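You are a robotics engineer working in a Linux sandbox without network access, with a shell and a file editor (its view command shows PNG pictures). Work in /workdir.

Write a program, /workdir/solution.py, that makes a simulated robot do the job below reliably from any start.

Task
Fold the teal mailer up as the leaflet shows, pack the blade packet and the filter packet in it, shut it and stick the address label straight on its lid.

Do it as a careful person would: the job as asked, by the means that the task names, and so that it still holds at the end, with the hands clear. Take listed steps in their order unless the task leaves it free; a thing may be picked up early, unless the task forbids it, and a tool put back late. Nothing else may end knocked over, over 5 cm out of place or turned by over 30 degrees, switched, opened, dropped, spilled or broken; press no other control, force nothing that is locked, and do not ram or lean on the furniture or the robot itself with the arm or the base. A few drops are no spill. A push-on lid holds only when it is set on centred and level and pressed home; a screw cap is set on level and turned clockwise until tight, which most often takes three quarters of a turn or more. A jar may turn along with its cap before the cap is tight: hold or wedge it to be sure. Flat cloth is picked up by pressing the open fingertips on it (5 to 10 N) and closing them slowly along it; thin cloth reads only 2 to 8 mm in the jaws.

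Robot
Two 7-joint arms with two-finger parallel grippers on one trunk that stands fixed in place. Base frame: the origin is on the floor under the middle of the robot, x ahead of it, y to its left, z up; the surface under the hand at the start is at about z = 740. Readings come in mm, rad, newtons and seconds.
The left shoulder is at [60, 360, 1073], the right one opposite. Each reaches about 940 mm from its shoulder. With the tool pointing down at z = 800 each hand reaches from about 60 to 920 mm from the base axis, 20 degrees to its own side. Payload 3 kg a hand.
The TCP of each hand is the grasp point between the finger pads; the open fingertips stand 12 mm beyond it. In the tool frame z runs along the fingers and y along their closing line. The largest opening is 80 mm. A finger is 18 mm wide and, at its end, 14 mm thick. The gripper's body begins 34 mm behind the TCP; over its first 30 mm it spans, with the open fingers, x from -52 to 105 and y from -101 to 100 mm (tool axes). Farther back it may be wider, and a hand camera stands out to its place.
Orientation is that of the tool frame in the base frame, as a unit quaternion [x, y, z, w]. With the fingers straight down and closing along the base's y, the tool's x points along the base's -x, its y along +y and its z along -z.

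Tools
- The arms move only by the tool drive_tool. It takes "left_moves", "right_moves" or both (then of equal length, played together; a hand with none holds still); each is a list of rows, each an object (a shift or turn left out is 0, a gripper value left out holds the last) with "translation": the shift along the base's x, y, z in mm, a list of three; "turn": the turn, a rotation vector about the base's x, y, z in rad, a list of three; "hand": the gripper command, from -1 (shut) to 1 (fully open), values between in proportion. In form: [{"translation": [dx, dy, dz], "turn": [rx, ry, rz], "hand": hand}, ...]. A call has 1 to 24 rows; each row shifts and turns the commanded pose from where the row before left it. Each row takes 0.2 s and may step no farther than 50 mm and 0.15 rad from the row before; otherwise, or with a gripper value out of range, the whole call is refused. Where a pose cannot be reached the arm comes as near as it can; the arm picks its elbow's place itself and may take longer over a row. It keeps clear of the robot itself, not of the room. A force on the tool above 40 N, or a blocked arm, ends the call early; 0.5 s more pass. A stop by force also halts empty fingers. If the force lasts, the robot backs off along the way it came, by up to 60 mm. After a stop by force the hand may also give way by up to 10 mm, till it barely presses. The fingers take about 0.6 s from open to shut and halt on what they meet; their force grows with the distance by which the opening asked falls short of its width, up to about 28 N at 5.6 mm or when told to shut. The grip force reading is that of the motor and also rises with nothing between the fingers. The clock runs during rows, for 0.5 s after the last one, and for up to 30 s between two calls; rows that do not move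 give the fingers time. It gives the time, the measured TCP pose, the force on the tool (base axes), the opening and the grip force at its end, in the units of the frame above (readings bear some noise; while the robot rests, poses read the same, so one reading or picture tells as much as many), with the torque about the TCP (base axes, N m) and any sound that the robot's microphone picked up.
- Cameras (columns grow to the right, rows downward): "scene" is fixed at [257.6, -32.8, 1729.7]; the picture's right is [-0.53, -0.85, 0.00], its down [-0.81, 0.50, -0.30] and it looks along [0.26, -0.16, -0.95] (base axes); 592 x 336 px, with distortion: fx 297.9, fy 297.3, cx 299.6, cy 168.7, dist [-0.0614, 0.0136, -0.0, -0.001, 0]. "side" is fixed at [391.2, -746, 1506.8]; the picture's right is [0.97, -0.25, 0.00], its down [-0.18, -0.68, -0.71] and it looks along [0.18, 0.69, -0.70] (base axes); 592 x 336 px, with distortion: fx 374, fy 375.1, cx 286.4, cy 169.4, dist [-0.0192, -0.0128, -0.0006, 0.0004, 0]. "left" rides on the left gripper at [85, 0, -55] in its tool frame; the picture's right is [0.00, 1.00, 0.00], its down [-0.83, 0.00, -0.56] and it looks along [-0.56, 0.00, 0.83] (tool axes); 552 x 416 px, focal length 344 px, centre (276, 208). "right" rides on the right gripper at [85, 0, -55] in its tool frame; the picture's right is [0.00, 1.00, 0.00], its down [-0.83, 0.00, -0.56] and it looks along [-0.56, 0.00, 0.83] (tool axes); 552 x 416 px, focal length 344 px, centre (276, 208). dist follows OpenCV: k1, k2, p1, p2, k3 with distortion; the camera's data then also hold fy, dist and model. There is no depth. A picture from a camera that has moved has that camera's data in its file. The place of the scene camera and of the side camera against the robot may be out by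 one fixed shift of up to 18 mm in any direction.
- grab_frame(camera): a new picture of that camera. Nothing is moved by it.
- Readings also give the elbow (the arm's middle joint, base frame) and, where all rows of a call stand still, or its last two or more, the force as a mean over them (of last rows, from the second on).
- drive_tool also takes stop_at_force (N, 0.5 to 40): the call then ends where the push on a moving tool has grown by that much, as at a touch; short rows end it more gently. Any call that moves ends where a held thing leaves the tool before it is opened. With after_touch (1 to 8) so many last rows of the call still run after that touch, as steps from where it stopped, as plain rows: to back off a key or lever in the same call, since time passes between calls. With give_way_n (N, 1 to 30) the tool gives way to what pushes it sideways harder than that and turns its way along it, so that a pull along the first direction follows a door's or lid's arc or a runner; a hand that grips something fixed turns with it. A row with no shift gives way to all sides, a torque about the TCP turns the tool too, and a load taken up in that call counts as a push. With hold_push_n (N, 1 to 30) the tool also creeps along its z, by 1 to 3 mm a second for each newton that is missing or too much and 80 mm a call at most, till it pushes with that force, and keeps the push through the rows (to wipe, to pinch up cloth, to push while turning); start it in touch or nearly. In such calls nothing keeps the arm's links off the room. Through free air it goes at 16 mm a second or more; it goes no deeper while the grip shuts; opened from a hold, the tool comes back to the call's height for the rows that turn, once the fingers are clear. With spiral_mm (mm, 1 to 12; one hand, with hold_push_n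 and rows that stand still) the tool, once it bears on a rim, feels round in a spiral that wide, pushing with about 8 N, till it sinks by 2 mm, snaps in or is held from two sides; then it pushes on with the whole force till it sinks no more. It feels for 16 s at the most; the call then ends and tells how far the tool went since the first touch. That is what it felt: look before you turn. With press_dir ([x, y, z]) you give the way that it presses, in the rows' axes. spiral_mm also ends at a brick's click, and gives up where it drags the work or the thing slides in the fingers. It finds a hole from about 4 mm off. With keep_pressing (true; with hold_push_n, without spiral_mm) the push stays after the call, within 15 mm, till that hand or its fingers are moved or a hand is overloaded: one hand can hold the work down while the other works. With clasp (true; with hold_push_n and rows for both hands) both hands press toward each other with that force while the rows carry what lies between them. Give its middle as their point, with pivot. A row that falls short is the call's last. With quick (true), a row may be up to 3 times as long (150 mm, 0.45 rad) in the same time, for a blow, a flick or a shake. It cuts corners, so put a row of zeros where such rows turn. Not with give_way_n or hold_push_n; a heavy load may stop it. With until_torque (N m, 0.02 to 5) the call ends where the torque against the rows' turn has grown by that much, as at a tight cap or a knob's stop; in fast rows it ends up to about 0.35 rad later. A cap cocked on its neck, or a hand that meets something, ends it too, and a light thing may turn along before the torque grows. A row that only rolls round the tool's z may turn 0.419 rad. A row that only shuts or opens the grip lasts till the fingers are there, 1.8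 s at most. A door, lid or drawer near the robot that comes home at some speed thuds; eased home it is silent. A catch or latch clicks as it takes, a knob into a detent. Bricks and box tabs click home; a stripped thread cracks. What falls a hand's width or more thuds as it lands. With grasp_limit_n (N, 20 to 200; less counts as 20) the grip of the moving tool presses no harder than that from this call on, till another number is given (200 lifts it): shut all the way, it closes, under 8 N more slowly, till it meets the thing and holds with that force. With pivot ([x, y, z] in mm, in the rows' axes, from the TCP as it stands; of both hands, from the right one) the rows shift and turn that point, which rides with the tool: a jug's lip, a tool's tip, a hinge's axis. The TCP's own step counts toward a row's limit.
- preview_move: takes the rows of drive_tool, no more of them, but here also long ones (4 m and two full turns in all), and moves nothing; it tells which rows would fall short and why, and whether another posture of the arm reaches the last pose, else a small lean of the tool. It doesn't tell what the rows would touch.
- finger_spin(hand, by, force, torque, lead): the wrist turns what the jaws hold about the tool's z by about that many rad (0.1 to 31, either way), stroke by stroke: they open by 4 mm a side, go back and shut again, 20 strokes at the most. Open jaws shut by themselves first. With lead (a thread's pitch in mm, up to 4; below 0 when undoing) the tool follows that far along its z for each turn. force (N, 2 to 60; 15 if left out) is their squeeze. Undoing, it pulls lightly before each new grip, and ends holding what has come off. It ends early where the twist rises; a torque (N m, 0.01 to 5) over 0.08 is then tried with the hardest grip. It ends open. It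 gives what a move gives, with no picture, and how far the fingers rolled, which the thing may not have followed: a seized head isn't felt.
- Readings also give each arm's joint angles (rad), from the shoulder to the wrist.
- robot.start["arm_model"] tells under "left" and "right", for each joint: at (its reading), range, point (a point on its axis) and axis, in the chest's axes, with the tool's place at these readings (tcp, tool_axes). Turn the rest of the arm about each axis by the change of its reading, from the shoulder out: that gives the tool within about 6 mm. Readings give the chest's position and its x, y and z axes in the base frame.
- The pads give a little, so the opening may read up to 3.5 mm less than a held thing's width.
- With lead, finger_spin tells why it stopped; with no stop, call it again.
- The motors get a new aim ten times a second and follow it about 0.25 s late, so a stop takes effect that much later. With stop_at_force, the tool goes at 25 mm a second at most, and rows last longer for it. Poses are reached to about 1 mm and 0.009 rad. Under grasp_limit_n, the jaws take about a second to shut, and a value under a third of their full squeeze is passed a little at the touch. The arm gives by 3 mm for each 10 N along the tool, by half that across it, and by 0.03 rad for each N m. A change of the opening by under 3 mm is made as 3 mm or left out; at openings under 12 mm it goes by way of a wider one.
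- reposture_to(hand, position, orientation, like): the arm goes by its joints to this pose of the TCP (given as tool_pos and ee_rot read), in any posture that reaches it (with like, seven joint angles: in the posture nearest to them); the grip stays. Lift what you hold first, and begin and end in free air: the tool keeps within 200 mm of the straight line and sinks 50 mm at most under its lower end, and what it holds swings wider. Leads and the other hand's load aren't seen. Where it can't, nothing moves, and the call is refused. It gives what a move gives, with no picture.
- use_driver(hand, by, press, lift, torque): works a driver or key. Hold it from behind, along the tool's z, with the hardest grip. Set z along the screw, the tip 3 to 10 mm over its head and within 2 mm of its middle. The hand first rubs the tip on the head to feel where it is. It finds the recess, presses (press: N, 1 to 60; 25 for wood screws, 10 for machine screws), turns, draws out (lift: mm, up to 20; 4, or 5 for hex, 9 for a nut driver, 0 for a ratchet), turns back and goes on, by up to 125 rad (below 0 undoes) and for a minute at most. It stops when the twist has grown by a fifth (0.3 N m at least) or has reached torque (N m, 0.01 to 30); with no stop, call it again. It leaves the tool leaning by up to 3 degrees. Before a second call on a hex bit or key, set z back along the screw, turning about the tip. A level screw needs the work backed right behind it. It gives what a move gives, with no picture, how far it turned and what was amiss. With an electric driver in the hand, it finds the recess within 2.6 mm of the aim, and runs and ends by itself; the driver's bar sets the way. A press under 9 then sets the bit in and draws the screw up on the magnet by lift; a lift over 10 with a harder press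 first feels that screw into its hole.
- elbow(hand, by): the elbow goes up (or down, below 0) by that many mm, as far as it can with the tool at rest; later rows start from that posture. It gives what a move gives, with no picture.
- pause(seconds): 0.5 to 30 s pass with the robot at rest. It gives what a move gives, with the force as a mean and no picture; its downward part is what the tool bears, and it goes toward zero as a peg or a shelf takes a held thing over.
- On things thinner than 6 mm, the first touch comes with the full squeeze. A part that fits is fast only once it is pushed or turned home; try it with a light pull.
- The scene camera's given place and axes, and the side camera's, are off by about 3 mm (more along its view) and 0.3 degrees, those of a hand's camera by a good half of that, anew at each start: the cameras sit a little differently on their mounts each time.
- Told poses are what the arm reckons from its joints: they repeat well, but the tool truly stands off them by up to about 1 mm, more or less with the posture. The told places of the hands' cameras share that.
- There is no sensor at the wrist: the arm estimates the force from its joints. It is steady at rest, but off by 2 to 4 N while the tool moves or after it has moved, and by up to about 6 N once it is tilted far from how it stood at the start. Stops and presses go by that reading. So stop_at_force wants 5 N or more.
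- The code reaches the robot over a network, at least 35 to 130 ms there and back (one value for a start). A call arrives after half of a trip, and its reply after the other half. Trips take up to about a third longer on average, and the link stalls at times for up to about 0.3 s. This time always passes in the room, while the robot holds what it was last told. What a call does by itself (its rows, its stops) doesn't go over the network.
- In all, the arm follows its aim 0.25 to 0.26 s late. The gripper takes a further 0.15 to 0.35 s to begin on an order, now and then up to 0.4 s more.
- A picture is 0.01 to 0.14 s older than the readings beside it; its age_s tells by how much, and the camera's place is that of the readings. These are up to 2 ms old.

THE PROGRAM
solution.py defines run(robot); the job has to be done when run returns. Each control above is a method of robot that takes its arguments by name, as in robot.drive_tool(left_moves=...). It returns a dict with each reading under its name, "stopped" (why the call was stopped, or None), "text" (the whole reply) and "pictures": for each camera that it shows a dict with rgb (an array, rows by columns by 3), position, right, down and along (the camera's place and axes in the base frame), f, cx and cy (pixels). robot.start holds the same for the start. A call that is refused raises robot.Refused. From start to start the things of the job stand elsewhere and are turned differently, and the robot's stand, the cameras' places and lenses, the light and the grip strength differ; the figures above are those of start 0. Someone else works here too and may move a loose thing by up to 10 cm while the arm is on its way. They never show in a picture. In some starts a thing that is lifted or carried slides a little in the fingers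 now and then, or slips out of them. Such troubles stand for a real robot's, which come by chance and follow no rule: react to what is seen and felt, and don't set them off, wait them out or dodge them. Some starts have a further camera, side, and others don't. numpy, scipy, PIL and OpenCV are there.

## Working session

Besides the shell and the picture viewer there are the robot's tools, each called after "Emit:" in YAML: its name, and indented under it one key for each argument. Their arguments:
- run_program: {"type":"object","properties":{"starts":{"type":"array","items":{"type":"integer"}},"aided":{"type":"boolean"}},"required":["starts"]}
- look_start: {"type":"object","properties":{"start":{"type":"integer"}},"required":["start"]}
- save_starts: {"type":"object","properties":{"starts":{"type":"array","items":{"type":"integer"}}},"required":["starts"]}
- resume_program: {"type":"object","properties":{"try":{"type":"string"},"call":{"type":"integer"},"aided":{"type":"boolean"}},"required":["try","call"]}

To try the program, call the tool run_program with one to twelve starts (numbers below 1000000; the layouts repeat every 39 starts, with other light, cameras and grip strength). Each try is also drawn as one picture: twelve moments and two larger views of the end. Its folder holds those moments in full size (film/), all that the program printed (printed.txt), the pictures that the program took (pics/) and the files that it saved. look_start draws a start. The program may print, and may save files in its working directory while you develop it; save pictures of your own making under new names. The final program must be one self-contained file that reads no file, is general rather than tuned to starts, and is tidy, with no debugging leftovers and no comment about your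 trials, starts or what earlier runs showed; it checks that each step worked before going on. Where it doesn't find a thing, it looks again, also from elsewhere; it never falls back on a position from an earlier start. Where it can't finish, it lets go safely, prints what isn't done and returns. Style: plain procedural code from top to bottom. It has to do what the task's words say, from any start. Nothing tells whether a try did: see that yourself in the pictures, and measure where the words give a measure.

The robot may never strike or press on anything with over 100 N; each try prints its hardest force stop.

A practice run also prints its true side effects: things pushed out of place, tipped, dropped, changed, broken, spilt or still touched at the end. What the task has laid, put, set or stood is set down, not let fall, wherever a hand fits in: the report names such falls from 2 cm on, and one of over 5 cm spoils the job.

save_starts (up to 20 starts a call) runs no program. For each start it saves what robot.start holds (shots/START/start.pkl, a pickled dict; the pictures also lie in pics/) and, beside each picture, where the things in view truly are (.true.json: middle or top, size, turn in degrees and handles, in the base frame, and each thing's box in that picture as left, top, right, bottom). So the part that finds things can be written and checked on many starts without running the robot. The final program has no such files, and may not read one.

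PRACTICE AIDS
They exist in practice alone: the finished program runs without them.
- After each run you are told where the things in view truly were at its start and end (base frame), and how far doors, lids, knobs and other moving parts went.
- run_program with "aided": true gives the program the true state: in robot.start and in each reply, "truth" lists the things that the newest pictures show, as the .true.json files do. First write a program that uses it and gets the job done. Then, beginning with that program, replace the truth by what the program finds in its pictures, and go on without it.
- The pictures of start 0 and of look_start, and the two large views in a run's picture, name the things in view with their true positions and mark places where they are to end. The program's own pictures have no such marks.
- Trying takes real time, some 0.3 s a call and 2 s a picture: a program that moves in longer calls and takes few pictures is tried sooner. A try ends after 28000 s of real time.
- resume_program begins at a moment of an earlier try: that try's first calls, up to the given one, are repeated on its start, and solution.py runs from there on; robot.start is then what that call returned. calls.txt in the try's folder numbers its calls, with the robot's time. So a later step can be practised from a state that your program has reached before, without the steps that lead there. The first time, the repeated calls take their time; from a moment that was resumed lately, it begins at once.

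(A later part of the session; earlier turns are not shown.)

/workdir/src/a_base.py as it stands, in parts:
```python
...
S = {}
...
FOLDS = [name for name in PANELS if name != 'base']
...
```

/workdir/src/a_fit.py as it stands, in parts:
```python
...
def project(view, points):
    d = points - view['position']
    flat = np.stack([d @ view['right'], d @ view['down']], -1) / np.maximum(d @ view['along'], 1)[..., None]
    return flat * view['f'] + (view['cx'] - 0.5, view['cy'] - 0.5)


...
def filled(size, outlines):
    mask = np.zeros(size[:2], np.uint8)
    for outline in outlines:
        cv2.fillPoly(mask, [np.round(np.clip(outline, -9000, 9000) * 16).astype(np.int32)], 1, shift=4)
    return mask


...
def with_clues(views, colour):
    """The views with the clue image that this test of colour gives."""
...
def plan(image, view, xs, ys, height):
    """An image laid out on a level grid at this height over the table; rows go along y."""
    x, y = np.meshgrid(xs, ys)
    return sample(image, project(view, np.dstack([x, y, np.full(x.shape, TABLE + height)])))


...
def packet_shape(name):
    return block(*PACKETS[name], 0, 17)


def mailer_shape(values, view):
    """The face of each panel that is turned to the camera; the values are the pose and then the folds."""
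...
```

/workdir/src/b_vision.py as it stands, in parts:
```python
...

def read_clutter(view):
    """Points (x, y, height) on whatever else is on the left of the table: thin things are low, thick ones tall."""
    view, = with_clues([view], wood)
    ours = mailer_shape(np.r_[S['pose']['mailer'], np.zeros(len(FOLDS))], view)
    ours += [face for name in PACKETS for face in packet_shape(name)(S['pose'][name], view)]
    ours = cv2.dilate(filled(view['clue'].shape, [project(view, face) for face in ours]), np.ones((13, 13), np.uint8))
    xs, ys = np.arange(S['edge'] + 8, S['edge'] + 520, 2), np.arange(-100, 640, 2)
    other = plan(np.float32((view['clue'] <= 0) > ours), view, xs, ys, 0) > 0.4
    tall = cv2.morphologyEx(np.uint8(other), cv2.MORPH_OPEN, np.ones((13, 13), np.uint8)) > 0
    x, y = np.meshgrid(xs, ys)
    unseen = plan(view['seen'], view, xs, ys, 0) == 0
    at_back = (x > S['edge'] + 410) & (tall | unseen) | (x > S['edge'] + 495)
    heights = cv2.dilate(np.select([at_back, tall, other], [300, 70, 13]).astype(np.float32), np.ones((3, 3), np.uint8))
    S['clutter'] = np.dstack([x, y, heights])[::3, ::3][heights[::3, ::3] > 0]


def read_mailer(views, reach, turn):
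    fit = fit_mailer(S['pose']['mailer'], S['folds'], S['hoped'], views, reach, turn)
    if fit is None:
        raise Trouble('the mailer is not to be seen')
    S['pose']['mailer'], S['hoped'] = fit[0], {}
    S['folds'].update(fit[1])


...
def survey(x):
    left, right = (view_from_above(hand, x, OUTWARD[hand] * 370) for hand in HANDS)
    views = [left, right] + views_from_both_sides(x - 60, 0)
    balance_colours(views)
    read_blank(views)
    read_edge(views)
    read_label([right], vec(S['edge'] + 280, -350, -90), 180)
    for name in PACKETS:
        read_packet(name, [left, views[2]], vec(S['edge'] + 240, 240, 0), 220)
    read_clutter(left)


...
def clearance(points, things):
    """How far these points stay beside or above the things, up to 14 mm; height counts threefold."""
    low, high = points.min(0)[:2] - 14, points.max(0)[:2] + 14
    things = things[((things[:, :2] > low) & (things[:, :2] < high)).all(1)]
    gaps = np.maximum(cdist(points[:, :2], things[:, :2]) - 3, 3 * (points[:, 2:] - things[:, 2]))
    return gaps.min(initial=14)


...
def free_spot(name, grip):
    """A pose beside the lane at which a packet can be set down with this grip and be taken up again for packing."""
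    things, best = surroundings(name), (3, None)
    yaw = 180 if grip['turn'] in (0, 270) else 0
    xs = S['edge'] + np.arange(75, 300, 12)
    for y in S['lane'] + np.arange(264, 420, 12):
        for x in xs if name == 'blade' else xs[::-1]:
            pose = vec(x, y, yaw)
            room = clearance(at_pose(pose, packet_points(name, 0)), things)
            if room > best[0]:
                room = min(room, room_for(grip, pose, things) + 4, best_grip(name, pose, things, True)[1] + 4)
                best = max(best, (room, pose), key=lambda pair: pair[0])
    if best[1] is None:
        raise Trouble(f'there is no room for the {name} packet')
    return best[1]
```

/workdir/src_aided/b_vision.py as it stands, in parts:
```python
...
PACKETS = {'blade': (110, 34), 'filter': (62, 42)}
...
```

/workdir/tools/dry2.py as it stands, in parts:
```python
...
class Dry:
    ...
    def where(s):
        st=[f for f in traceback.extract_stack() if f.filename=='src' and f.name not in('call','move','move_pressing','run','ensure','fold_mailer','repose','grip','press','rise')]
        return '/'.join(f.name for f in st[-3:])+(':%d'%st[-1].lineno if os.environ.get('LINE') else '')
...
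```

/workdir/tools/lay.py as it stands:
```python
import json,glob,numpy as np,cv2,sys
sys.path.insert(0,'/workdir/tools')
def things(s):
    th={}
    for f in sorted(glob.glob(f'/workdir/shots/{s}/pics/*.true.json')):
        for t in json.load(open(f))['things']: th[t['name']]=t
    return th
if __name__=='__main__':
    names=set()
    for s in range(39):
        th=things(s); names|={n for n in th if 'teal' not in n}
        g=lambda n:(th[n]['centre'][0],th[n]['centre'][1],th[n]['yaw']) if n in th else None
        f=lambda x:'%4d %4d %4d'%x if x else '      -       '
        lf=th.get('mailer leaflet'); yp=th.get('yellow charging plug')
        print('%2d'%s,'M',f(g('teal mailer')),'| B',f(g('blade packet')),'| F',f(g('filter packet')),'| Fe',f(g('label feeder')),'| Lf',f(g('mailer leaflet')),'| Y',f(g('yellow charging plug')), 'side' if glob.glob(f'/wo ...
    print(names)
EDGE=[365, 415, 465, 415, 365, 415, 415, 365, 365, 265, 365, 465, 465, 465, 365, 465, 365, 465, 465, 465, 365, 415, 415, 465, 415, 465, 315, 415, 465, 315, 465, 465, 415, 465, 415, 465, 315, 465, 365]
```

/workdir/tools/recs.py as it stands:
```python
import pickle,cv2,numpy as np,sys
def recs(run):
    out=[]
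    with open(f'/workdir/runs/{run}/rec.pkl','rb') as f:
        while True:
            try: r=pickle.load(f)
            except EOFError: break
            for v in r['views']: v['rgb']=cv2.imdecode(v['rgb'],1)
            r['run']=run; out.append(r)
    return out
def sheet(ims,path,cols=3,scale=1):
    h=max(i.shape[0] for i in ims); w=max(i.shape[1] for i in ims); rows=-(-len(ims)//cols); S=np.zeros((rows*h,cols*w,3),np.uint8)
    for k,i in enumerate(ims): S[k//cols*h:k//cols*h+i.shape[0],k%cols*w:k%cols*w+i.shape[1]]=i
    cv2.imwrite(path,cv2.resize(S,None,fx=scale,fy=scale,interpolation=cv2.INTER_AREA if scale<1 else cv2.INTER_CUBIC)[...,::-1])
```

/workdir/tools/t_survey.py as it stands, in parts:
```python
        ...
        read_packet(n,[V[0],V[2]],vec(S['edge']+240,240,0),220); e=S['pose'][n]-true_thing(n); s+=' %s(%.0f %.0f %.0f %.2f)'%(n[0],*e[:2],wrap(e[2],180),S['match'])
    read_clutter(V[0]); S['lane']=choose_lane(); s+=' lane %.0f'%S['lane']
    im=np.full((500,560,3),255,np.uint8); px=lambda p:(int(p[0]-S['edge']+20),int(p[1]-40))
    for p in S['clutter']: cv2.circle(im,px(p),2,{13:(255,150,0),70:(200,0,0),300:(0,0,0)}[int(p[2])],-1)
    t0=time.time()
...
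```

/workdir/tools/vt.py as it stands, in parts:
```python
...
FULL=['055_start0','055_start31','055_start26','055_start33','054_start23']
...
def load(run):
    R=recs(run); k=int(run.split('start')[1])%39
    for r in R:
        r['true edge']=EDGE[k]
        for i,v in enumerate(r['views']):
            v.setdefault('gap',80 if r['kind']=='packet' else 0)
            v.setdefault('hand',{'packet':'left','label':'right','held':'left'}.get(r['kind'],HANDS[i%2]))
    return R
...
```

View /workdir/out/a.png

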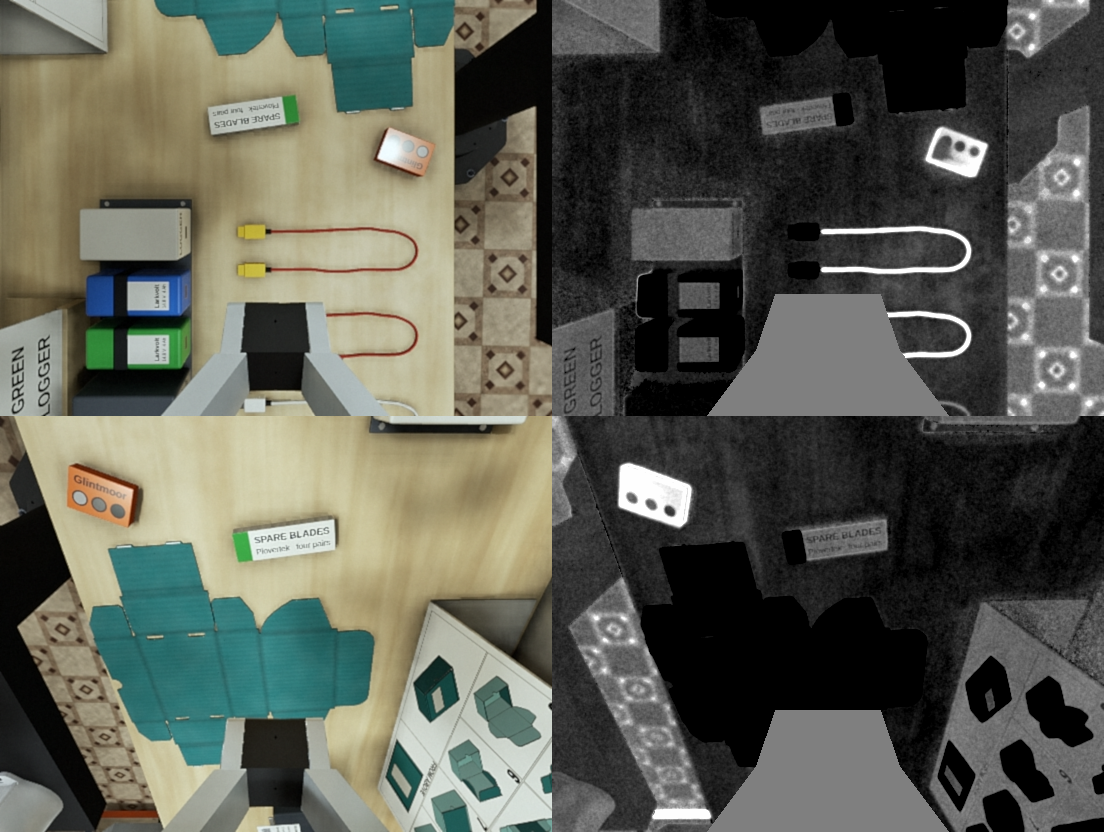

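```bash
cd /workdir; OMP_NUM_THREADS=1 timeout 570 python tools/t_survey.py
```

```text
48 e 1.2 b(1 -2 -1 1.00) f(1 -2 0 1.00) lane -13 | plain 3 best 14 t180 l(0, 0) s28 g58 ->75,264 | plain -2 best 14 t180 l(13, 0) s0 g66 ->291,264 0.9s
68 e -2.4 b(-2 1 -1 0.99) f(-2 1 -1 1.00) lane -60 | plain 14 best 14 t180 l(0, 0) s0 g58 ->75,264 | plain -2 best -2 t90 l(0, 0) s0 g80 ->291,264 1.2s
75 e 0.2 b(1 -1 0 0.99) f(2 -0 -0 1.00) lane -60 | plain 14 best 14 t180 l(0, 0) s0 g58 ->75,264 | plain 14 best 14 t180 l(0, 0) s0 g66 ->290,264 0.9s
77 e -0.7 b(1 -2 0 0.95) f(0 -2 -0 1.00) lane -17 | plain -2 best 9 t0 l(13, 90) s0 g58 ->75,264 | plain 14 best 14 t270 l(0, 0) s0 g80 ->291,264 0.7s
74 e 0.2 b(0 2 -0 0.99) f(2 1 0 0.96) lane 91 | plain 12 best 14 t180 l(0, 0) s-28 g58 ->230,288 | plain 2 best 14 t0 l(0, 0) s0 g66 NOSPOT 1.8s
69 e -1.4 b(-0 4 -0 1.00) f(2 4 -0 0.98) lane 122 | plain 1 best 14 t180 l(13, 270) s0 g58 ->219,264 | plain 14 best 14 t90 l(0, 0) s0 g80 ->279,312 1.3s
53 e 2.0 b(-6 2 -1 0.85) f(2 -3 -0 0.98) lane -46 | plain -3 best -3 t0 l(0, 0) s0 g58 ->255,264 | plain 14 best 14 t270 l(0, 0) s0 g80 ->123,264 1.2s
41 e -0.2 b(1 -0 0 1.00) f(0 1 -0 0.99) lane -14 | plain 14 best 14 t180 l(0, 0) s0 g58 ->147,264 | plain 11 best 14 t180 l(0, 0) s0 g66 ->291,264 0.9s
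50 e -1.2 b(-2 2 -0 0.98) f(-2 2 1 1.00) lane 6 | plain 14 best 14 t180 l(0, 0) s0 g58 ->75,264 | plain 14 best 14 t180 l(0, 0) s0 g66 ->291,264 0.8s
58 e -0.5 b(-0 -1 0 0.99) f(-1 1 0 0.97) lane -40 | plain 13 best 13 t180 l(0, 0) s0 g48 ->231,300 | plain 14 best 14 t90 l(0, 0) s0 g80 ->111,264 1.2s
61 e -2.1 b(-2 -0 -0 1.00) f(-0 -1 -0 1.00) lane 36 | plain -2 best 14 t180 l(0, 0) s28 g58 ->231,264 | plain 14 best 14 t270 l(0, 0) s0 g80 ->111,264 1.4s
64 e -1.1 b(-1 1 1 0.72) f(-0 4 1 1.00) lane -60 | plain 14 best 14 t180 l(0, 0) s0 g58 ->75,264 | plain 14 best 14 t90 l(0, 0) s0 g80 ->291,264 1.0s
0 e 1.8 b(0 -5 0 0.92) f(2 -0 -0 1.00) lane -60 | plain 14 best 14 t180 l(0, 0) s0 g58 ->75,264 | plain -3 best 14 t180 l(13, 225) s0 g66 ->291,264 1.0s
31 e -1.4 b(-1 3 0 0.99) f(3 2 -1 1.00) lane -49 | plain 14 best 14 t0 l(0, 0) s0 g58 ->74,264 | plain 14 best 14 t180 l(0, 0) s0 g66 ->290,264 0.8s
26 e -0.5 b(-2 -3 0 0.98) f(-1 -1 0 1.00) lane -14 | plain 14 best 14 t180 l(0, 0) s0 g58 ->183,264 | plain 10 best 14 t180 l(0, 0) s0 g56 ->75,288 1.4s
33 e 0.3 b(-0 1 0 0.96) f(-0 -0 0 0.93) lane 123 | plain -2 best 14 t180 l(13, 0) s0 g58 ->278,264 | plain 14 best 14 t90 l(0, 0) s0 g80 ->278,312 1.6s
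23 e 0.1 b(0 2 0 0.96) f(0 1 -0 1.00) lane -24 | plain 14 best 14 t180 l(0, 0) s0 g58 ->123,264 | plain -3 best -3 t90 l(0, 0) s0 g80 ->291,264 0.9s
```

View /workdir/out/a.png

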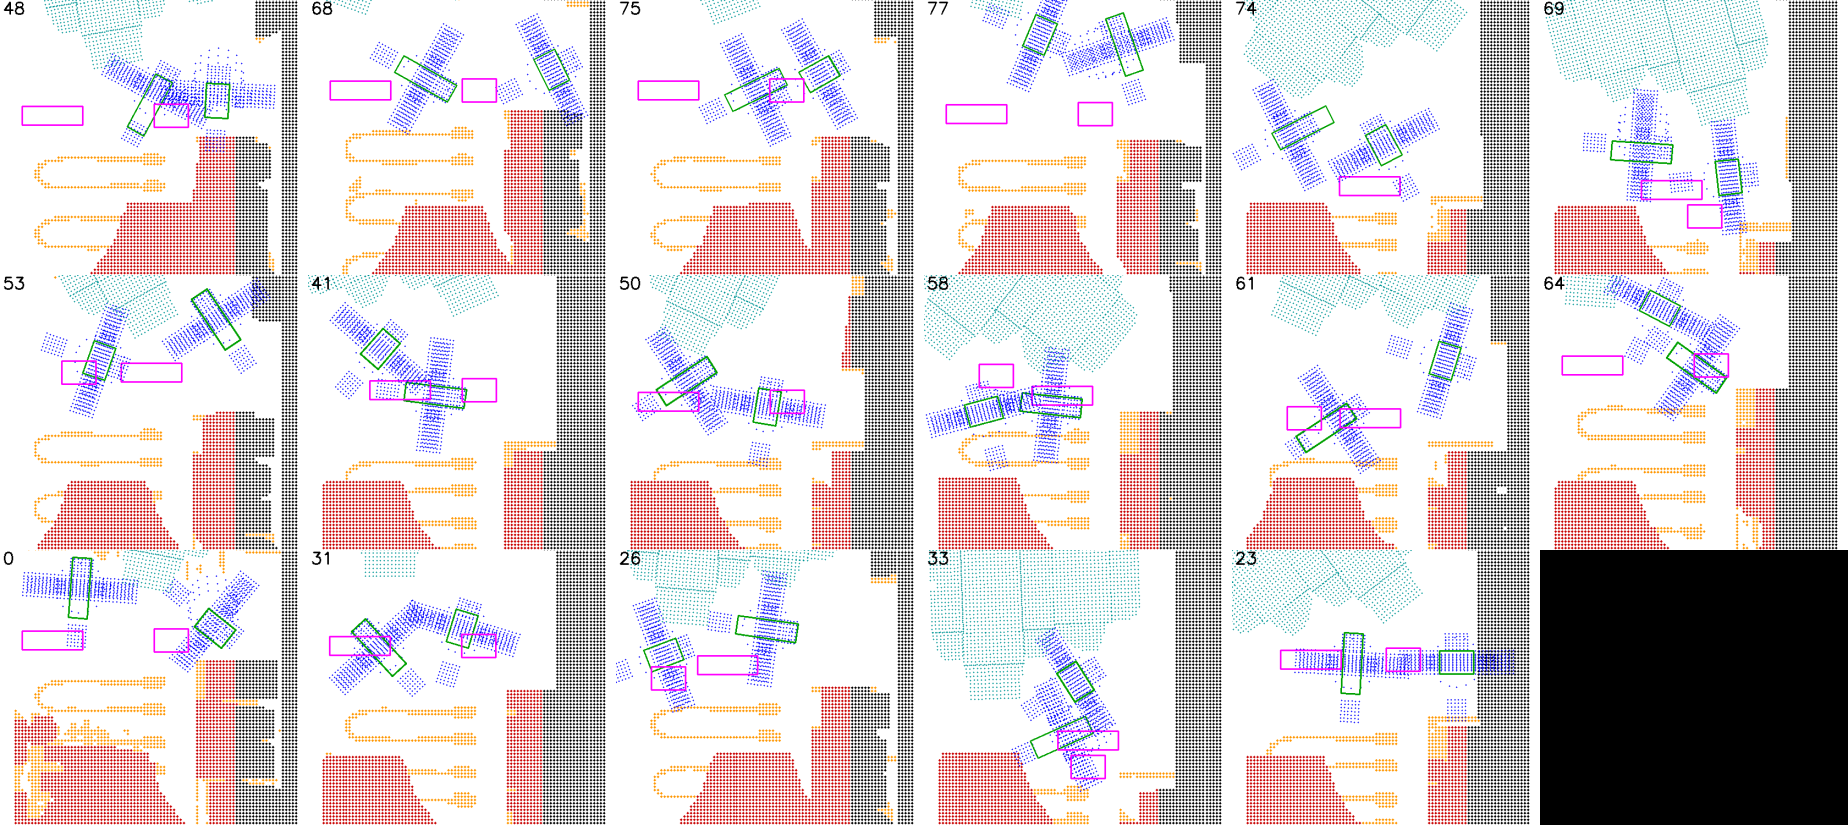

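```bash
cd /workdir; python - <<'E'
p='src/b_vision.py'; s=open(p).read()
a=s.index('def read_clutter'); b=s.index('def read_mailer')
s=s[:a]+'''def read_clutter(views):
    """Points (x, y, height) on whatever else is on the left of the table; a later view overrules an earlier one.

    Thin things count as low, thick ones as tall, and those that stand at the back as leaning on the wall."""
    xs, ys = np.arange(S['edge'] + 8, S['edge'] + 520, 2), np.arange(-100, 640, 2)
    x, y = np.meshgrid(xs, ys)
    at_back = x > S['edge'] + 385
    other = at_back | (y > 300)
    for view in with_clues(views, wood):
        faces = mailer_shape(np.r_[S['pose']['mailer'], np.zeros(len(FOLDS))], view)
        faces += [face for name in PACKETS for face in packet_shape(name)(S['pose'][name], view)]
        ours = cv2.dilate(filled(view['clue'].shape, [project(view, p) for p in faces]), np.ones((13, 13), np.uint8))
        strange = plan(np.float32((view['clue'] <= 0) > ours), view, xs, ys, 0) > 0.4
        other = np.where(plan(view['seen'], view, xs, ys, 0) > 0.99, strange, other)
    tall = cv2.morphologyEx(np.uint8(other), cv2.MORPH_OPEN, np.ones((13, 13), np.uint8)) > 0
    leaning = tall & at_back & ~tall[:, [np.searchsorted(xs, S['edge'] + 375)]]
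    heights = np.select([x > S['edge'] + 495, leaning, tall, other], [300, 15 + 4.4 * leaning.cumsum(1), 64, 13])
    heights = cv2.dilate(heights, np.ones((3, 3), np.uint8))
    S['clutter'] = np.dstack([x, y, heights])[::3, ::3][heights[::3, ::3] > 0]


'''+s[b:]
s=s.replace("    read_clutter(left)\n","    read_clutter([views[2], left])\n")
s=s.replace("    return gaps.min(initial=14)\n","    return gaps.min(initial=14) - 0.02 * (gaps < 0).sum()\n")
s=s.replace("    xs = S['edge'] + np.arange(75, 300, 12)\n    for y in S['lane'] + np.arange(264, 420, 12):","    xs = S['edge'] + np.arange(75, 300, 12)\n    for y in S['lane'] + np.arange(262, 420, 12):")
open(p,'w').write(s)
p='tools/t_survey.py'; s=open(p).read()
s=s.replace("read_clutter(V[0])","read_clutter([V[2],V[0]])").replace("{13:(255,150,0),70:(200,0,0),300:(0,0,0)}[int(p[2])]","(255,150,0) if p[2]<14 else (200,0,0) if p[2]<70 else (0,0,0)")
open(p,'w').write(s)
E
OMP_NUM_THREADS=1 timeout 570 python tools/t_survey.py | cut -d'|' -f2-
```

```text
 plain 3 best 14 t180 l(0, 0) s28 g58 ->75,262 | plain -4 best 14 t180 l(13, 0) s0 g66 ->291,262 0.9s
 plain 14 best 14 t180 l(0, 0) s0 g58 ->75,262 | plain -3 best -3 t90 l(0, 0) s0 g80 ->291,262 1.2s
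 plain 14 best 14 t180 l(0, 0) s0 g58 ->75,262 | plain 14 best 14 t180 l(0, 0) s0 g66 ->290,262 0.8s
 plain 14 best 14 t0 l(0, 0) s0 g58 ->75,262 | plain 14 best 14 t270 l(0, 0) s0 g80 ->291,262 1.0s
 plain 12 best 14 t180 l(0, 0) s-28 g58 ->230,286 | plain 0 best 14 t0 l(0, 0) s0 g66 NOSPOT 2.3s
 plain 1 best 14 t180 l(13, 270) s0 g58 ->219,262 | plain 14 best 14 t90 l(0, 0) s0 g80 ->279,310 1.4s
 plain -2 best 11 t0 l(13, 135) s0 g58 ->255,262 | plain 14 best 14 t270 l(0, 0) s0 g80 ->123,262 1.4s
 plain 14 best 14 t180 l(0, 0) s0 g58 ->147,262 | plain 9 best 14 t180 l(0, 0) s0 g66 ->291,262 1.1s
 plain 14 best 14 t180 l(0, 0) s0 g58 ->75,262 | plain 14 best 14 t180 l(0, 0) s0 g66 ->291,262 1.0s
 plain 13 best 13 t180 l(0, 0) s0 g48 ->231,298 | plain 14 best 14 t90 l(0, 0) s0 g80 ->99,262 1.2s
 plain -2 best 14 t180 l(0, 0) s28 g58 ->231,262 | plain 14 best 14 t180 l(0, 0) s0 g66 ->111,262 1.6s
 plain 14 best 14 t180 l(0, 0) s0 g58 ->75,262 | plain 14 best 14 t90 l(0, 0) s0 g80 ->291,262 1.5s
 plain 14 best 14 t180 l(0, 0) s0 g58 ->75,262 | plain -3 best 14 t180 l(13, 225) s0 g66 ->291,262 1.1s
 plain 14 best 14 t0 l(0, 0) s0 g58 ->74,262 | plain 14 best 14 t180 l(0, 0) s0 g66 ->290,262 1.0s
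 plain 14 best 14 t180 l(0, 0) s0 g58 ->183,262 | plain 8 best 14 t180 l(0, 0) s0 g56 ->75,286 1.5s
 plain -3 best 14 t180 l(13, 0) s0 g58 ->266,262 | plain 14 best 14 t90 l(0, 0) s0 g80 ->278,310 1.7s
 plain 14 best 14 t180 l(0, 0) s0 g58 ->123,262 | plain -5 best 14 t180 l(13, 180) s0 g66 ->291,262 1.2s
```

```bash
cd /workdir; ls runs/055_start31; cat runs/055_start31/printed.txt | tail -30; cat > /tmp/t2.py <<'E'
exec(open('/workdir/tools/vt.py').read())
ims=[]
for run in FULL:
    R=load(run); print(run,[r['kind'][:2] for r in R][-12:])
    for r in R:
        if r['kind']=='held': ims+=[v['rgb'] for v in r['views']]; print(r['now'].get('address label'),r['frame'])
    if run in FULL[:1]: ims+=[v['rgb'] for v in R[-1]['views']]
sheet(ims,'/workdir/out/a.png',3,1)
E
OMP_NUM_THREADS=1 python /tmp/t2.py
```

```text
calls.txt
film
film.png
log.txt
pics
printed.txt
rec.pkl
solution.py
69 94s bring (591 -76 -86.9) d(-4 -14) 
87 116s bring (549 -50 -90.8) d(-0 -2) 
107 174s fold_at_edge (552 -49 -91.0) d(3 1) fr=92 fe+=-29 fe-=-29
123 209s turn_round (706 -49 90.3) d(-0 -1) 
142 263s fold_at_edge (707 -49 90.3) d(1 0) tu=104
165 317s fold_wing (710 -48 90.4) d(3 1) w+=93
188 371s fold_wing (715 -45 91.4) d(4 3) w-=92
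213 430s fold_back_wall (616 -49 89.7) d(4 -1) ba=72 li=-74
227 450s bring (549 -40 89.9) d(-1 0) 
255 505s fold_ears (550 -40 90.0) d(1 0) fe+=85 be+=78 w+=84
289 564s fold_side (551 -39 89.5) d(1 1) ba=89 fe+=90 be+=90 o+=90 t+=89 i+=90
317 619s fold_ears (551 -40 89.5) d(0 -1) fe-=86 be-=78
331 642s bring (549 39 90.2) d(-1 -1) 
364 697s fold_side (550 39 90.5) d(1 0) be-=90 o-=90 t-=89 i-=90
378 717s bring (535 -41 90.0) d(0 -1) 
399 752s pack (535 -41 89.9) d(-0 -0) li=-83
416 777s pack (535 -41 89.9) d(0 0) 
451 855s shut_lid (544 -42 89.3) d(9 -2) li=39 tu=15 t+=94 i+=86 w+=89
485 929s shut_lid (544 -42 85.5) d(-0 0) li=92 tu=88
   ! 525 stick_label/lay_label:1022 stopped in row 4 (left hand): the force on the tool passed i 
Trouble with sticking the label on: stopped in row 4 (left hand): the force on the tool passed its limit at 40 N (the readings are from after the stop); the commanded pose is now the measured one
533 1014s look_again (546 -43 85.4) d(2 -1) 
   ! 569 stick_label/lay_label:1022 stopped in row 4 (left hand): the force on the tool passed i 
Trouble with sticking the label on: stopped in row 4 (left hand): the force on the tool passed its limit at 40 N (the readings are from after the stop); the commanded pose is now the measured one
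577 1092s look_again (569 -47 82.5) d(23 -4) 
Trouble with sticking the label on: reposture_to was refused: it found no way there; nothing moved
593 1118s look_again (588 -53 79.7) d(20 -5) 
Trouble with sticking the label on: reposture_to was refused: it found no way there; nothing moved
609 1143s look_again (609 -58 77.9) d(21 -5) 
Stopped (gave up on sticking the label on). Not done: labelling it.
055_start0 ['pa', 'ma', 'pa', 'pa', 'ma', 'ma', 'la', 'he', 'ma', 'la', 'he', 'ma']
{'name': 'address label', 'centre': [546.0, -20.0, 883.0], 'size': [50.0, 75.0, 0.0], 'yaw': -95.0, 'tilt': 43, 'foot_top_z': [857.0, 909.0]} (array([537.07454724, -20.01679064, 740.        ]), array([ 0.        ,  0.        ,  0.73051394, -0.68289778]))
{'name': 'address label', 'centre': [561.0, -32.0, 799.0], 'size': [50.0, 75.0, 0.0], 'yaw': -98.0, 'tilt': 2, 'foot_top_z': [797.0, 801.0]} (array([538.41919788, -25.83185188, 740.        ]), array([ 0.        ,  0.        ,  0.73150522, -0.68183584]))
055_start31 ['ma', 'ma', 'la', 'he', 'ma', 'la', 'he', 'ma', 'la', 'ma', 'la', 'ma']
{'name': 'address label', 'centre': [553.0, -23.0, 882.0], 'size': [50.0, 75.0, 0.0], 'yaw': -95.0, 'tilt': 44, 'foot_top_z': [856.0, 908.0]} (array([544.79060455, -22.35606105, 740.        ]), array([ 0.        ,  0.        ,  0.7342756 , -0.67885148]))
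{'name': 'address label', 'centre': [566.0, -26.0, 799.0], 'size': [50.0, 75.0, 0.0], 'yaw': -97.0, 'tilt': 2, 'foot_top_z': [797.0, 801.0]} (array([546.75372271, -22.95542595, 740.        ]), array([ 0.        ,  0.        ,  0.73506041, -0.67800162]))
055_start26 ['ma', 'la', 'he', 'ma', 'la', 'he', 'ma', 'la', 'he', 'ma', 'la', 'ma']
{'name': 'address label', 'centre': [541.0, -22.0, 881.0], 'size': [50.0, 75.0, 0.0], 'yaw': -94.0, 'tilt': 44, 'foot_top_z': [855.0, 906.0]} (array([531.03073439, -20.4849347 , 740.        ]), array([ 0.        ,  0.        ,  0.72827642, -0.68528349]))
{'name': 'address label', 'centre': [555.0, -26.0, 799.0], 'size': [50.0, 75.0, 0.0], 'yaw': -96.0, 'tilt': 2, 'foot_top_z': [797.0, 801.0]} (array([532.05020176, -22.11971802, 740.        ]), array([ 0.        ,  0.        ,  0.72827619, -0.68528373]))
{'name': 'address label', 'centre': [581.0, -33.0, 799.0], 'size': [50.0, 75.0, 0.0], 'yaw': -99.0, 'tilt': 2, 'foot_top_z': [797.0, 801.0]} (array([556.88826671, -25.91716496, 740.        ]), array([ 0.        ,  0.        ,  0.73808696, -0.67470559]))
055_start33 ['ma', 'ma', 'pa', 'pa', 'ma', 'pa', 'pa', 'ma', 'ma', 'ma', 'ma', 'ma']
054_start23 ['pa', 'pa', 'ma', 'fl', 'ma', 'ma', 'ma', 'ma', 'ma', 'ma', 'ma', 'ma']
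```

View /workdir/out/a.png

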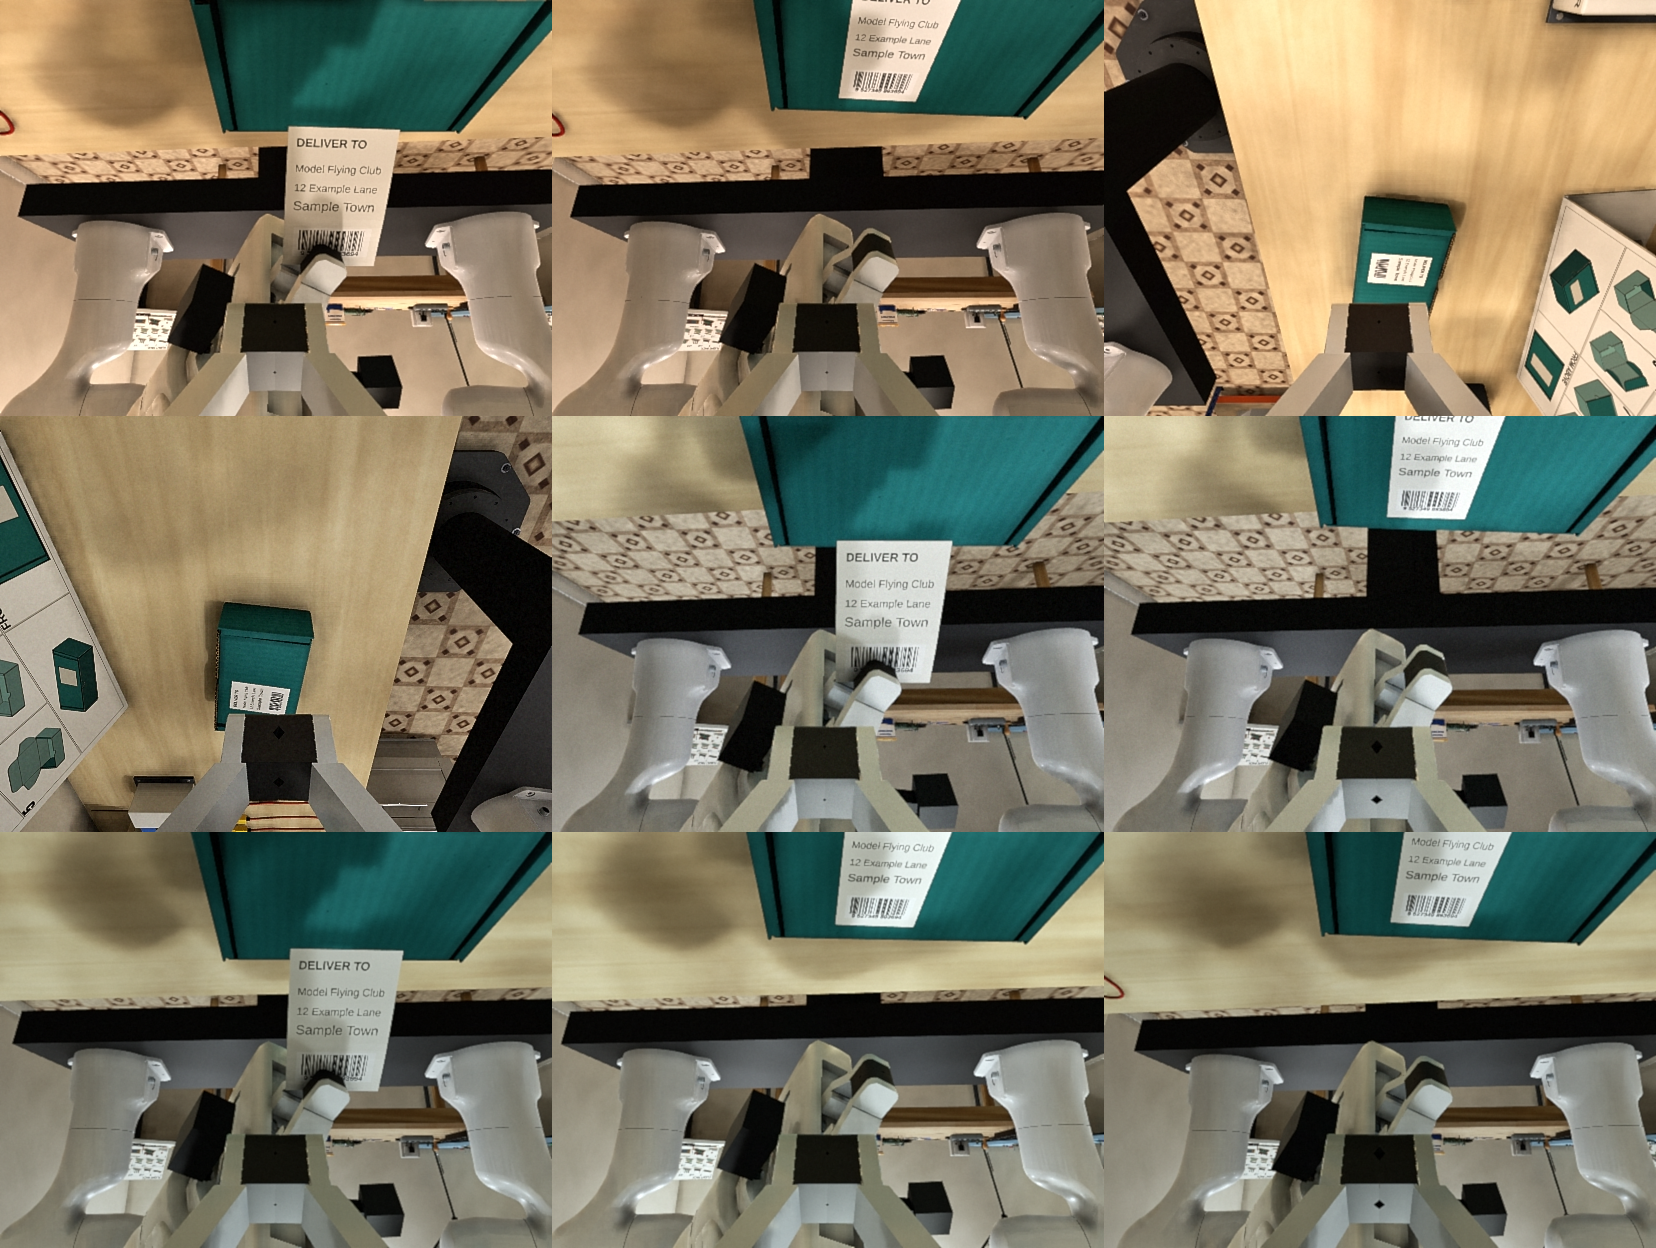

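```bash
cd /workdir; grep -h "click" runs/05[45]_*/log.txt | sed 's/ q[-0-9.,]*//g' | awk '{print $1,$3,$NF,$(NF-1),$(NF-2),$(NF-3)}' | cut -c1-90 | head -40; tools/L 055_start31 420 485 200 | sed 's/fr=[0-9]* //; s/f*b*e[+-]=[0-9]* //g; s/[oti][+-]=[0-9]* //g'
```

```text
261 roll_flap/press:267 click click, heard: w-=92
323 roll_flap/grip:271 click click, heard: i-=99
247 roll_flap/press:267 click click, heard: w-=93
320 roll_flap/press:267 click click, heard: i-=95
275 roll_flap/press:267 click click, heard: w-=92
350 roll_flap/press:267 click click, heard: i-=97
277 roll_flap/press:267 click click, heard: w-=92
352 roll_flap/press:267 click click, heard: i-=98
420 784s raise_lid/press:267 | l(79 -36 67) F(1 3 15) g0.0 | box(-0 -0) y90 z1 t0 | ba=89 li=-83 w+=84 
421 786s arrive/repose:286 | l(79 -36 67) F(-0 3 16) g0.0 | r(-62 131 200) F(-1 -1 -2) g0.0 | box(-0 -0) y90 z1 t0 | ba=89 li=-83 tu=101 w+=84 w-=92 
422 787s raise_lid/arrive:296 | l(79 -36 67) F(1 2 15) g0.0 | r(-43 131 153) F(-2 -1 -0) g50.4 | box(-0 -0) y90 z1 t0 | ba=89 li=-83 tu=101 w+=84 w-=92 
423 790s shut_lid/raise_lid:919 | l(79 -36 67) F(1 2 15) g0.0 | r(-31 148 101) F(1 -1 -1) g20.4 | box(-0 -0) y90 z1 t0 | ba=89 li=-83 tu=101 w+=84 w-=92 
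424 791s shut_lid/raise_lid:920 | l(79 -36 68) F(-0 1 15) g0.0 | r(-28 151 88) F(0 0 -1) g20.4 | box(-0 -0) y90 z1 t0 | ba=89 li=-83 tu=101 w+=84 w-=92 
425 793s raise_lid/grip:271 | l(79 -36 68) F(0 1 15) g0.0 | r(-28 152 88) F(-1 1 -1) g2.6 | box(-0 -1) y90 z2 t0 | ba=90 li=-84 tu=102 w+=84 w-=92 
426 798s shut_lid/raise_lid:924 | l(79 -36 67) F(1 1 16) g0.0 | r(-28 -21 159) F(-4 4 3) g2.6 | box(-0 -2) y91 z2 t0 | li=34 tu=4 w+=86 w-=92 
427 799s shut_lid/raise_lid:925 | l(169 -36 121) F(-1 0 -0) g0.0 | box(0 -3) y90 z2 t0 | li=35 w+=86 w-=92 
428 801s shut_lid/raise_lid:926 | r(-28 -45 133) F(-1 -0 -1) g2.6 | box(0 -1) y90 z1 t0 | li=54 tu=-17 w+=88 w-=92 
429 802s repose/rise:281 | l(169 -35 200) F(1 -1 0) g0.0 | box(0 -1) y90 z1 t0 | li=54 tu=-17 w+=88 w-=92 
430 806s arrive/repose:286 | l(93 74 201) F(2 1 1) g0.0 | box(0 -1) y90 z1 t0 | li=54 tu=-17 w+=88 w-=92 
431 808s shut_lid/arrive:296 | l(35 74 99) F(1 0 3) g53.8 | box(0 -0) y90 z1 t0 | ba=91 li=54 tu=-17 w+=88 w-=92 
432 809s _run_code/shut_lid:949 | l(28 45 72) F(1 0 2) g53.8 | box(0 -0) y90 z1 t0 | ba=91 li=55 tu=-18 w+=88 w-=92 
433 810s _run_code/shut_lid:950 | l(26 38 65) F(2 1 3) g53.8 | box(0 -0) y90 z1 t0 | ba=91 li=55 tu=-18 w+=88 w-=92 
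434 812s let_go/grip:271 | r(-28 -45 132) F(-1 -0 -1) g60.5 | box(0 -0) y90 z1 t0 | ba=91 li=53 tu=9 w+=88 w-=92 
435 813s shut_lid/let_go:302 | r(-45 -93 194) F(-0 -0 -3) g60.5 | box(0 -1) y90 z1 t0 | ba=91 li=53 tu=9 w+=88 w-=92 
436 817s _run_code/shut_lid:952 | r(-10 -77 146) F(-4 -4 -2) g0.0 | box(0 -1) y90 z1 t0 | ba=91 li=54 tu=10 w+=88 w-=92 
437 820s _run_code/shut_lid:953 | r(-10 -49 82) F(-1 -3 0) g0.0 | box(0 4) y87 z1 t0 | ba=91 li=58 tu=105 w+=88 w-=92 
438 822s _run_code/shut_lid:954 | l(26 38 67) F(5 9 15) g51.1 | r(-10 -54 69) F(-0 -3 3) g0.0 | box(1 4) y87 z1 t0 | ba=91 li=60 tu=104 w+=88 w-=92 
439 824s _run_code/shut_lid:956 | r(-10 -28 107) F(-2 -2 -2) g0.0 | box(1 2) y86 z1 t0 | ba=91 li=68 tu=34 w+=88 w-=92 
440 827s _run_code/shut_lid:957 | r(-10 -39 69) F(-1 0 2) g0.0 | box(1 0) y87 z2 t0 | ba=91 li=87 tu=24 w+=89 w-=92 
441 830s shut_lid/press:267 | r(-10 -41 67) F(-3 1 12) g0.0 | box(1 -1) y87 z3 t2 | ba=91 li=88 w+=89 w-=92 
442 840s shut_lid/dwell:275 | r(-9 -40 67) F(-2 1 12) g0.0 | box(1 -1) y87 z3 t1 | ba=91 li=88 w+=89 w-=92 
443 842s _run_code/shut_lid:960 | l(40 82 124) F(1 -1 0) g50.9 | r(-9 -41 67) F(-3 3 10) g0.0 | box(1 -1) y86 z3 t1 | li=88 w+=89 w-=92 
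444 844s _run_code/shut_lid:961 | r(-9 -39 77) F(-1 -2 -4) g0.0 | box(1 -1) y87 z1 t0 | li=82 tu=14 w+=89 w-=92 
445 846s _run_code/shut_lid:962 | r(-10 -39 196) F(0 0 -4) g0.0 | box(-2 -9) y89 z1 t0 | ba=91 li=39 tu=15 w+=89 w-=92 
446 847s views_from_both_sides/rise:281 | l(40 81 200) F(1 -0 0) g50.9 | box(-2 -9) y89 z1 t0 | ba=91 li=39 tu=15 w+=89 w-=92 
447 850s stand_by/repose:286 | l(240 46 310) F(1 0 0) g50.9 | box(-2 -9) y89 z1 t0 | ba=91 li=39 tu=15 w+=89 w-=92 
448 853s stand_by/repose:286 | r(-241 44 310) F(1 -2 -3) g0.0 | box(-2 -9) y89 z1 t0 | li=39 tu=15 w+=89 w-=92 
449 855s look/views_from_both_sides:362 | l(240 45 310) F(1 -2 2) g0.0 | r(-240 44 310) F(2 -1 -2) g0.0 | box(-2 -9) y89 z1 t0 | li=39 tu=15 w+=89 w-=92 
452 858s arrive/repose:286 | l(109 -37 201) F(1 1 -1) g0.0 | box(0 -0) y89 z1 t0 | ba=91 li=39 tu=15 w+=89 w-=92 
453 858s raise_lid/arrive:296 | l(89 -36 117) F(2 -0 1) g0.0 | box(0 -0) y89 z1 t0 | ba=91 li=39 tu=15 w+=89 w-=92 
454 860s shut_lid/raise_lid:913 | l(79 -35 69) F(1 -0 2) g0.0 | box(-1 0) y89 z1 t0 | ba=91 li=40 tu=15 w+=97 w-=92 
455 862s raise_lid/press:267 | l(79 -35 67) F(2 2 16) g0.0 | box(-1 0) y89 z1 t0 | ba=91 li=40 tu=15 w+=97 w-=92 
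456 865s arrive/repose:286 | l(78 -35 67) F(1 1 16) g0.0 | r(-62 -86 200) F(-3 1 -4) g0.0 | box(-1 -0) y89 z1 t0 | ba=91 li=40 tu=15 w+=97 w-=92 
457 867s raise_lid/arrive:296 | l(79 -35 67) F(0 2 15) g0.0 | r(-43 -85 187) F(-4 -2 -3) g50.4 | box(-1 -0) y89 z1 t0 | ba=91 li=39 tu=15 w+=96 w-=92 
458 870s shut_lid/raise_lid:919 | l(78 -35 67) F(1 2 17) g0.0 | r(-31 -40 156) F(-3 2 -4) g20.4 | box(-1 -0) y89 z1 t0 | li=39 tu=15 w+=97 w-=92 
459 870s shut_lid/raise_lid:920 | l(78 -36 67) F(0 1 16) g0.0 | r(-28 -29 149) F(-3 -0 -4) g20.4 | box(-1 -0) y89 z1 t0 | li=39 tu=15 w+=97 w-=92 
460 872s raise_lid/grip:271 | l(78 -36 67) F(1 1 17) g0.0 | r(-28 -29 148) F(-4 1 -3) g2.6 | box(-1 -0) y89 z1 t0 | li=40 tu=15 w+=97 w-=92 
461 874s shut_lid/raise_lid:925 | l(168 -35 122) F(-1 -0 0) g0.0 | box(-1 -0) y89 z2 t0 | li=40 tu=15 w+=93 w-=92 
462 876s shut_lid/raise_lid:926 | r(-29 -44 131) F(-4 0 -1) g2.6 | box(-1 -0) y89 z1 t0 | li=55 tu=-18 w+=93 w-=92 
463 877s repose/rise:281 | l(169 -36 199) F(1 -1 1) g0.0 | box(-1 -0) y89 z1 t0 | li=55 tu=-17 w+=93 w-=92 
464 881s arrive/repose:286 | l(94 75 200) F(1 0 1) g0.0 | box(-1 -0) y89 z1 t0 | li=55 tu=-17 w+=93 w-=92 
465 882s shut_lid/arrive:296 | l(35 74 100) F(0 0 3) g53.8 | box(-1 -1) y89 z2 t0 | ba=91 li=55 tu=-17 w+=93 w-=92 
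466 883s _run_code/shut_lid:949 | l(27 46 72) F(2 1 3) g53.8 | box(-1 -1) y89 z2 t0 | ba=91 li=55 tu=-17 w+=93 w-=92 
467 885s _run_code/shut_lid:950 | l(25 38 66) F(2 0 0) g53.8 | box(-1 -1) y89 z2 t0 | ba=91 li=55 tu=-17 w+=93 w-=92 
468 887s let_go/grip:271 | r(-28 -44 131) F(1 -1 -3) g60.2 | box(-1 -1) y89 z1 t0 | ba=91 li=54 tu=9 w+=93 w-=92 
469 888s shut_lid/let_go:302 | r(-44 -93 193) F(-1 -1 -3) g60.2 | box(-1 -1) y89 z1 t0 | ba=91 li=54 tu=9 w+=93 w-=92 
470 891s _run_code/shut_lid:952 | r(-11 -76 145) F(-4 -4 -1) g0.0 | box(0 -0) y89 z2 t0 | ba=91 li=54 tu=12 w+=93 w-=92 
471 894s _run_code/shut_lid:953 | r(-11 -48 82) F(-2 -3 -2) g0.0 | box(-1 3) y87 z1 t0 | ba=91 li=59 tu=108 w+=93 w-=92 
472 897s _run_code/shut_lid:954 | l(26 36 63) F(2 3 4) g50.9 | r(-10 -53 66) F(-2 -3 -1) g0.0 | box(1 3) y85 z1 t0 | ba=91 li=68 tu=103 w+=93 w-=92 
473 899s _run_code/shut_lid:956 | r(-10 -27 107) F(-0 -2 -2) g0.0 | box(0 2) y85 z1 t0 | ba=91 li=69 tu=103 w+=93 w-=92 
474 902s _run_code/shut_lid:957 | r(-9 -38 67) F(-1 0 -0) g0.0 | box(-0 0) y85 z1 t0 | ba=91 li=89 tu=91 w+=93 w-=92 
475 904s shut_lid/press:267 | r(-9 -39 61) F(-1 4 12) g0.0 | box(-0 -0) y85 z2 t1 | ba=91 li=92 tu=88 w+=93 w-=92 
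476 915s shut_lid/dwell:275 | r(-9 -39 61) F(-1 3 11) g0.0 | box(0 -0) y85 z2 t0 | ba=91 li=92 tu=88 w+=93 w-=92 
477 916s _run_code/shut_lid:960 | l(39 81 125) F(0 -2 -0) g50.9 | r(-9 -39 61) F(-1 3 11) g0.0 | box(0 -0) y85 z2 t0 | li=92 tu=88 w+=93 w-=92 
478 918s _run_code/shut_lid:961 | r(-10 -38 70) F(-1 -0 -3) g0.0 | box(0 0) y86 z1 t0 | li=92 tu=88 w+=93 w-=92 
479 921s _run_code/shut_lid:962 | r(-10 -38 189) F(1 -1 -3) g0.0 | box(0 0) y86 z1 t0 | ba=91 li=92 tu=88 w+=93 
480 922s views_from_both_sides/rise:281 | l(39 82 200) F(1 -1 -0) g50.9 | box(0 0) y85 z1 t0 | ba=91 li=92 tu=88 w+=93 w-=92 
481 925s stand_by/repose:286 | l(240 47 310) F(1 -2 -0) g50.9 | box(0 0) y86 z1 t0 | li=92 tu=88 w+=93 w-=92 
482 928s stand_by/repose:286 | r(-241 41 310) F(2 -1 1) g0.0 | box(0 0) y86 z1 t0 | w+=93 w-=92 
483 929s look/views_from_both_sides:362 | l(240 48 310) F(1 -1 1) g0.0 | r(-240 41 310) F(2 -1 1) g0.0 | box(0 0) y86 z1 t0 | w+=93 w-=92 
```

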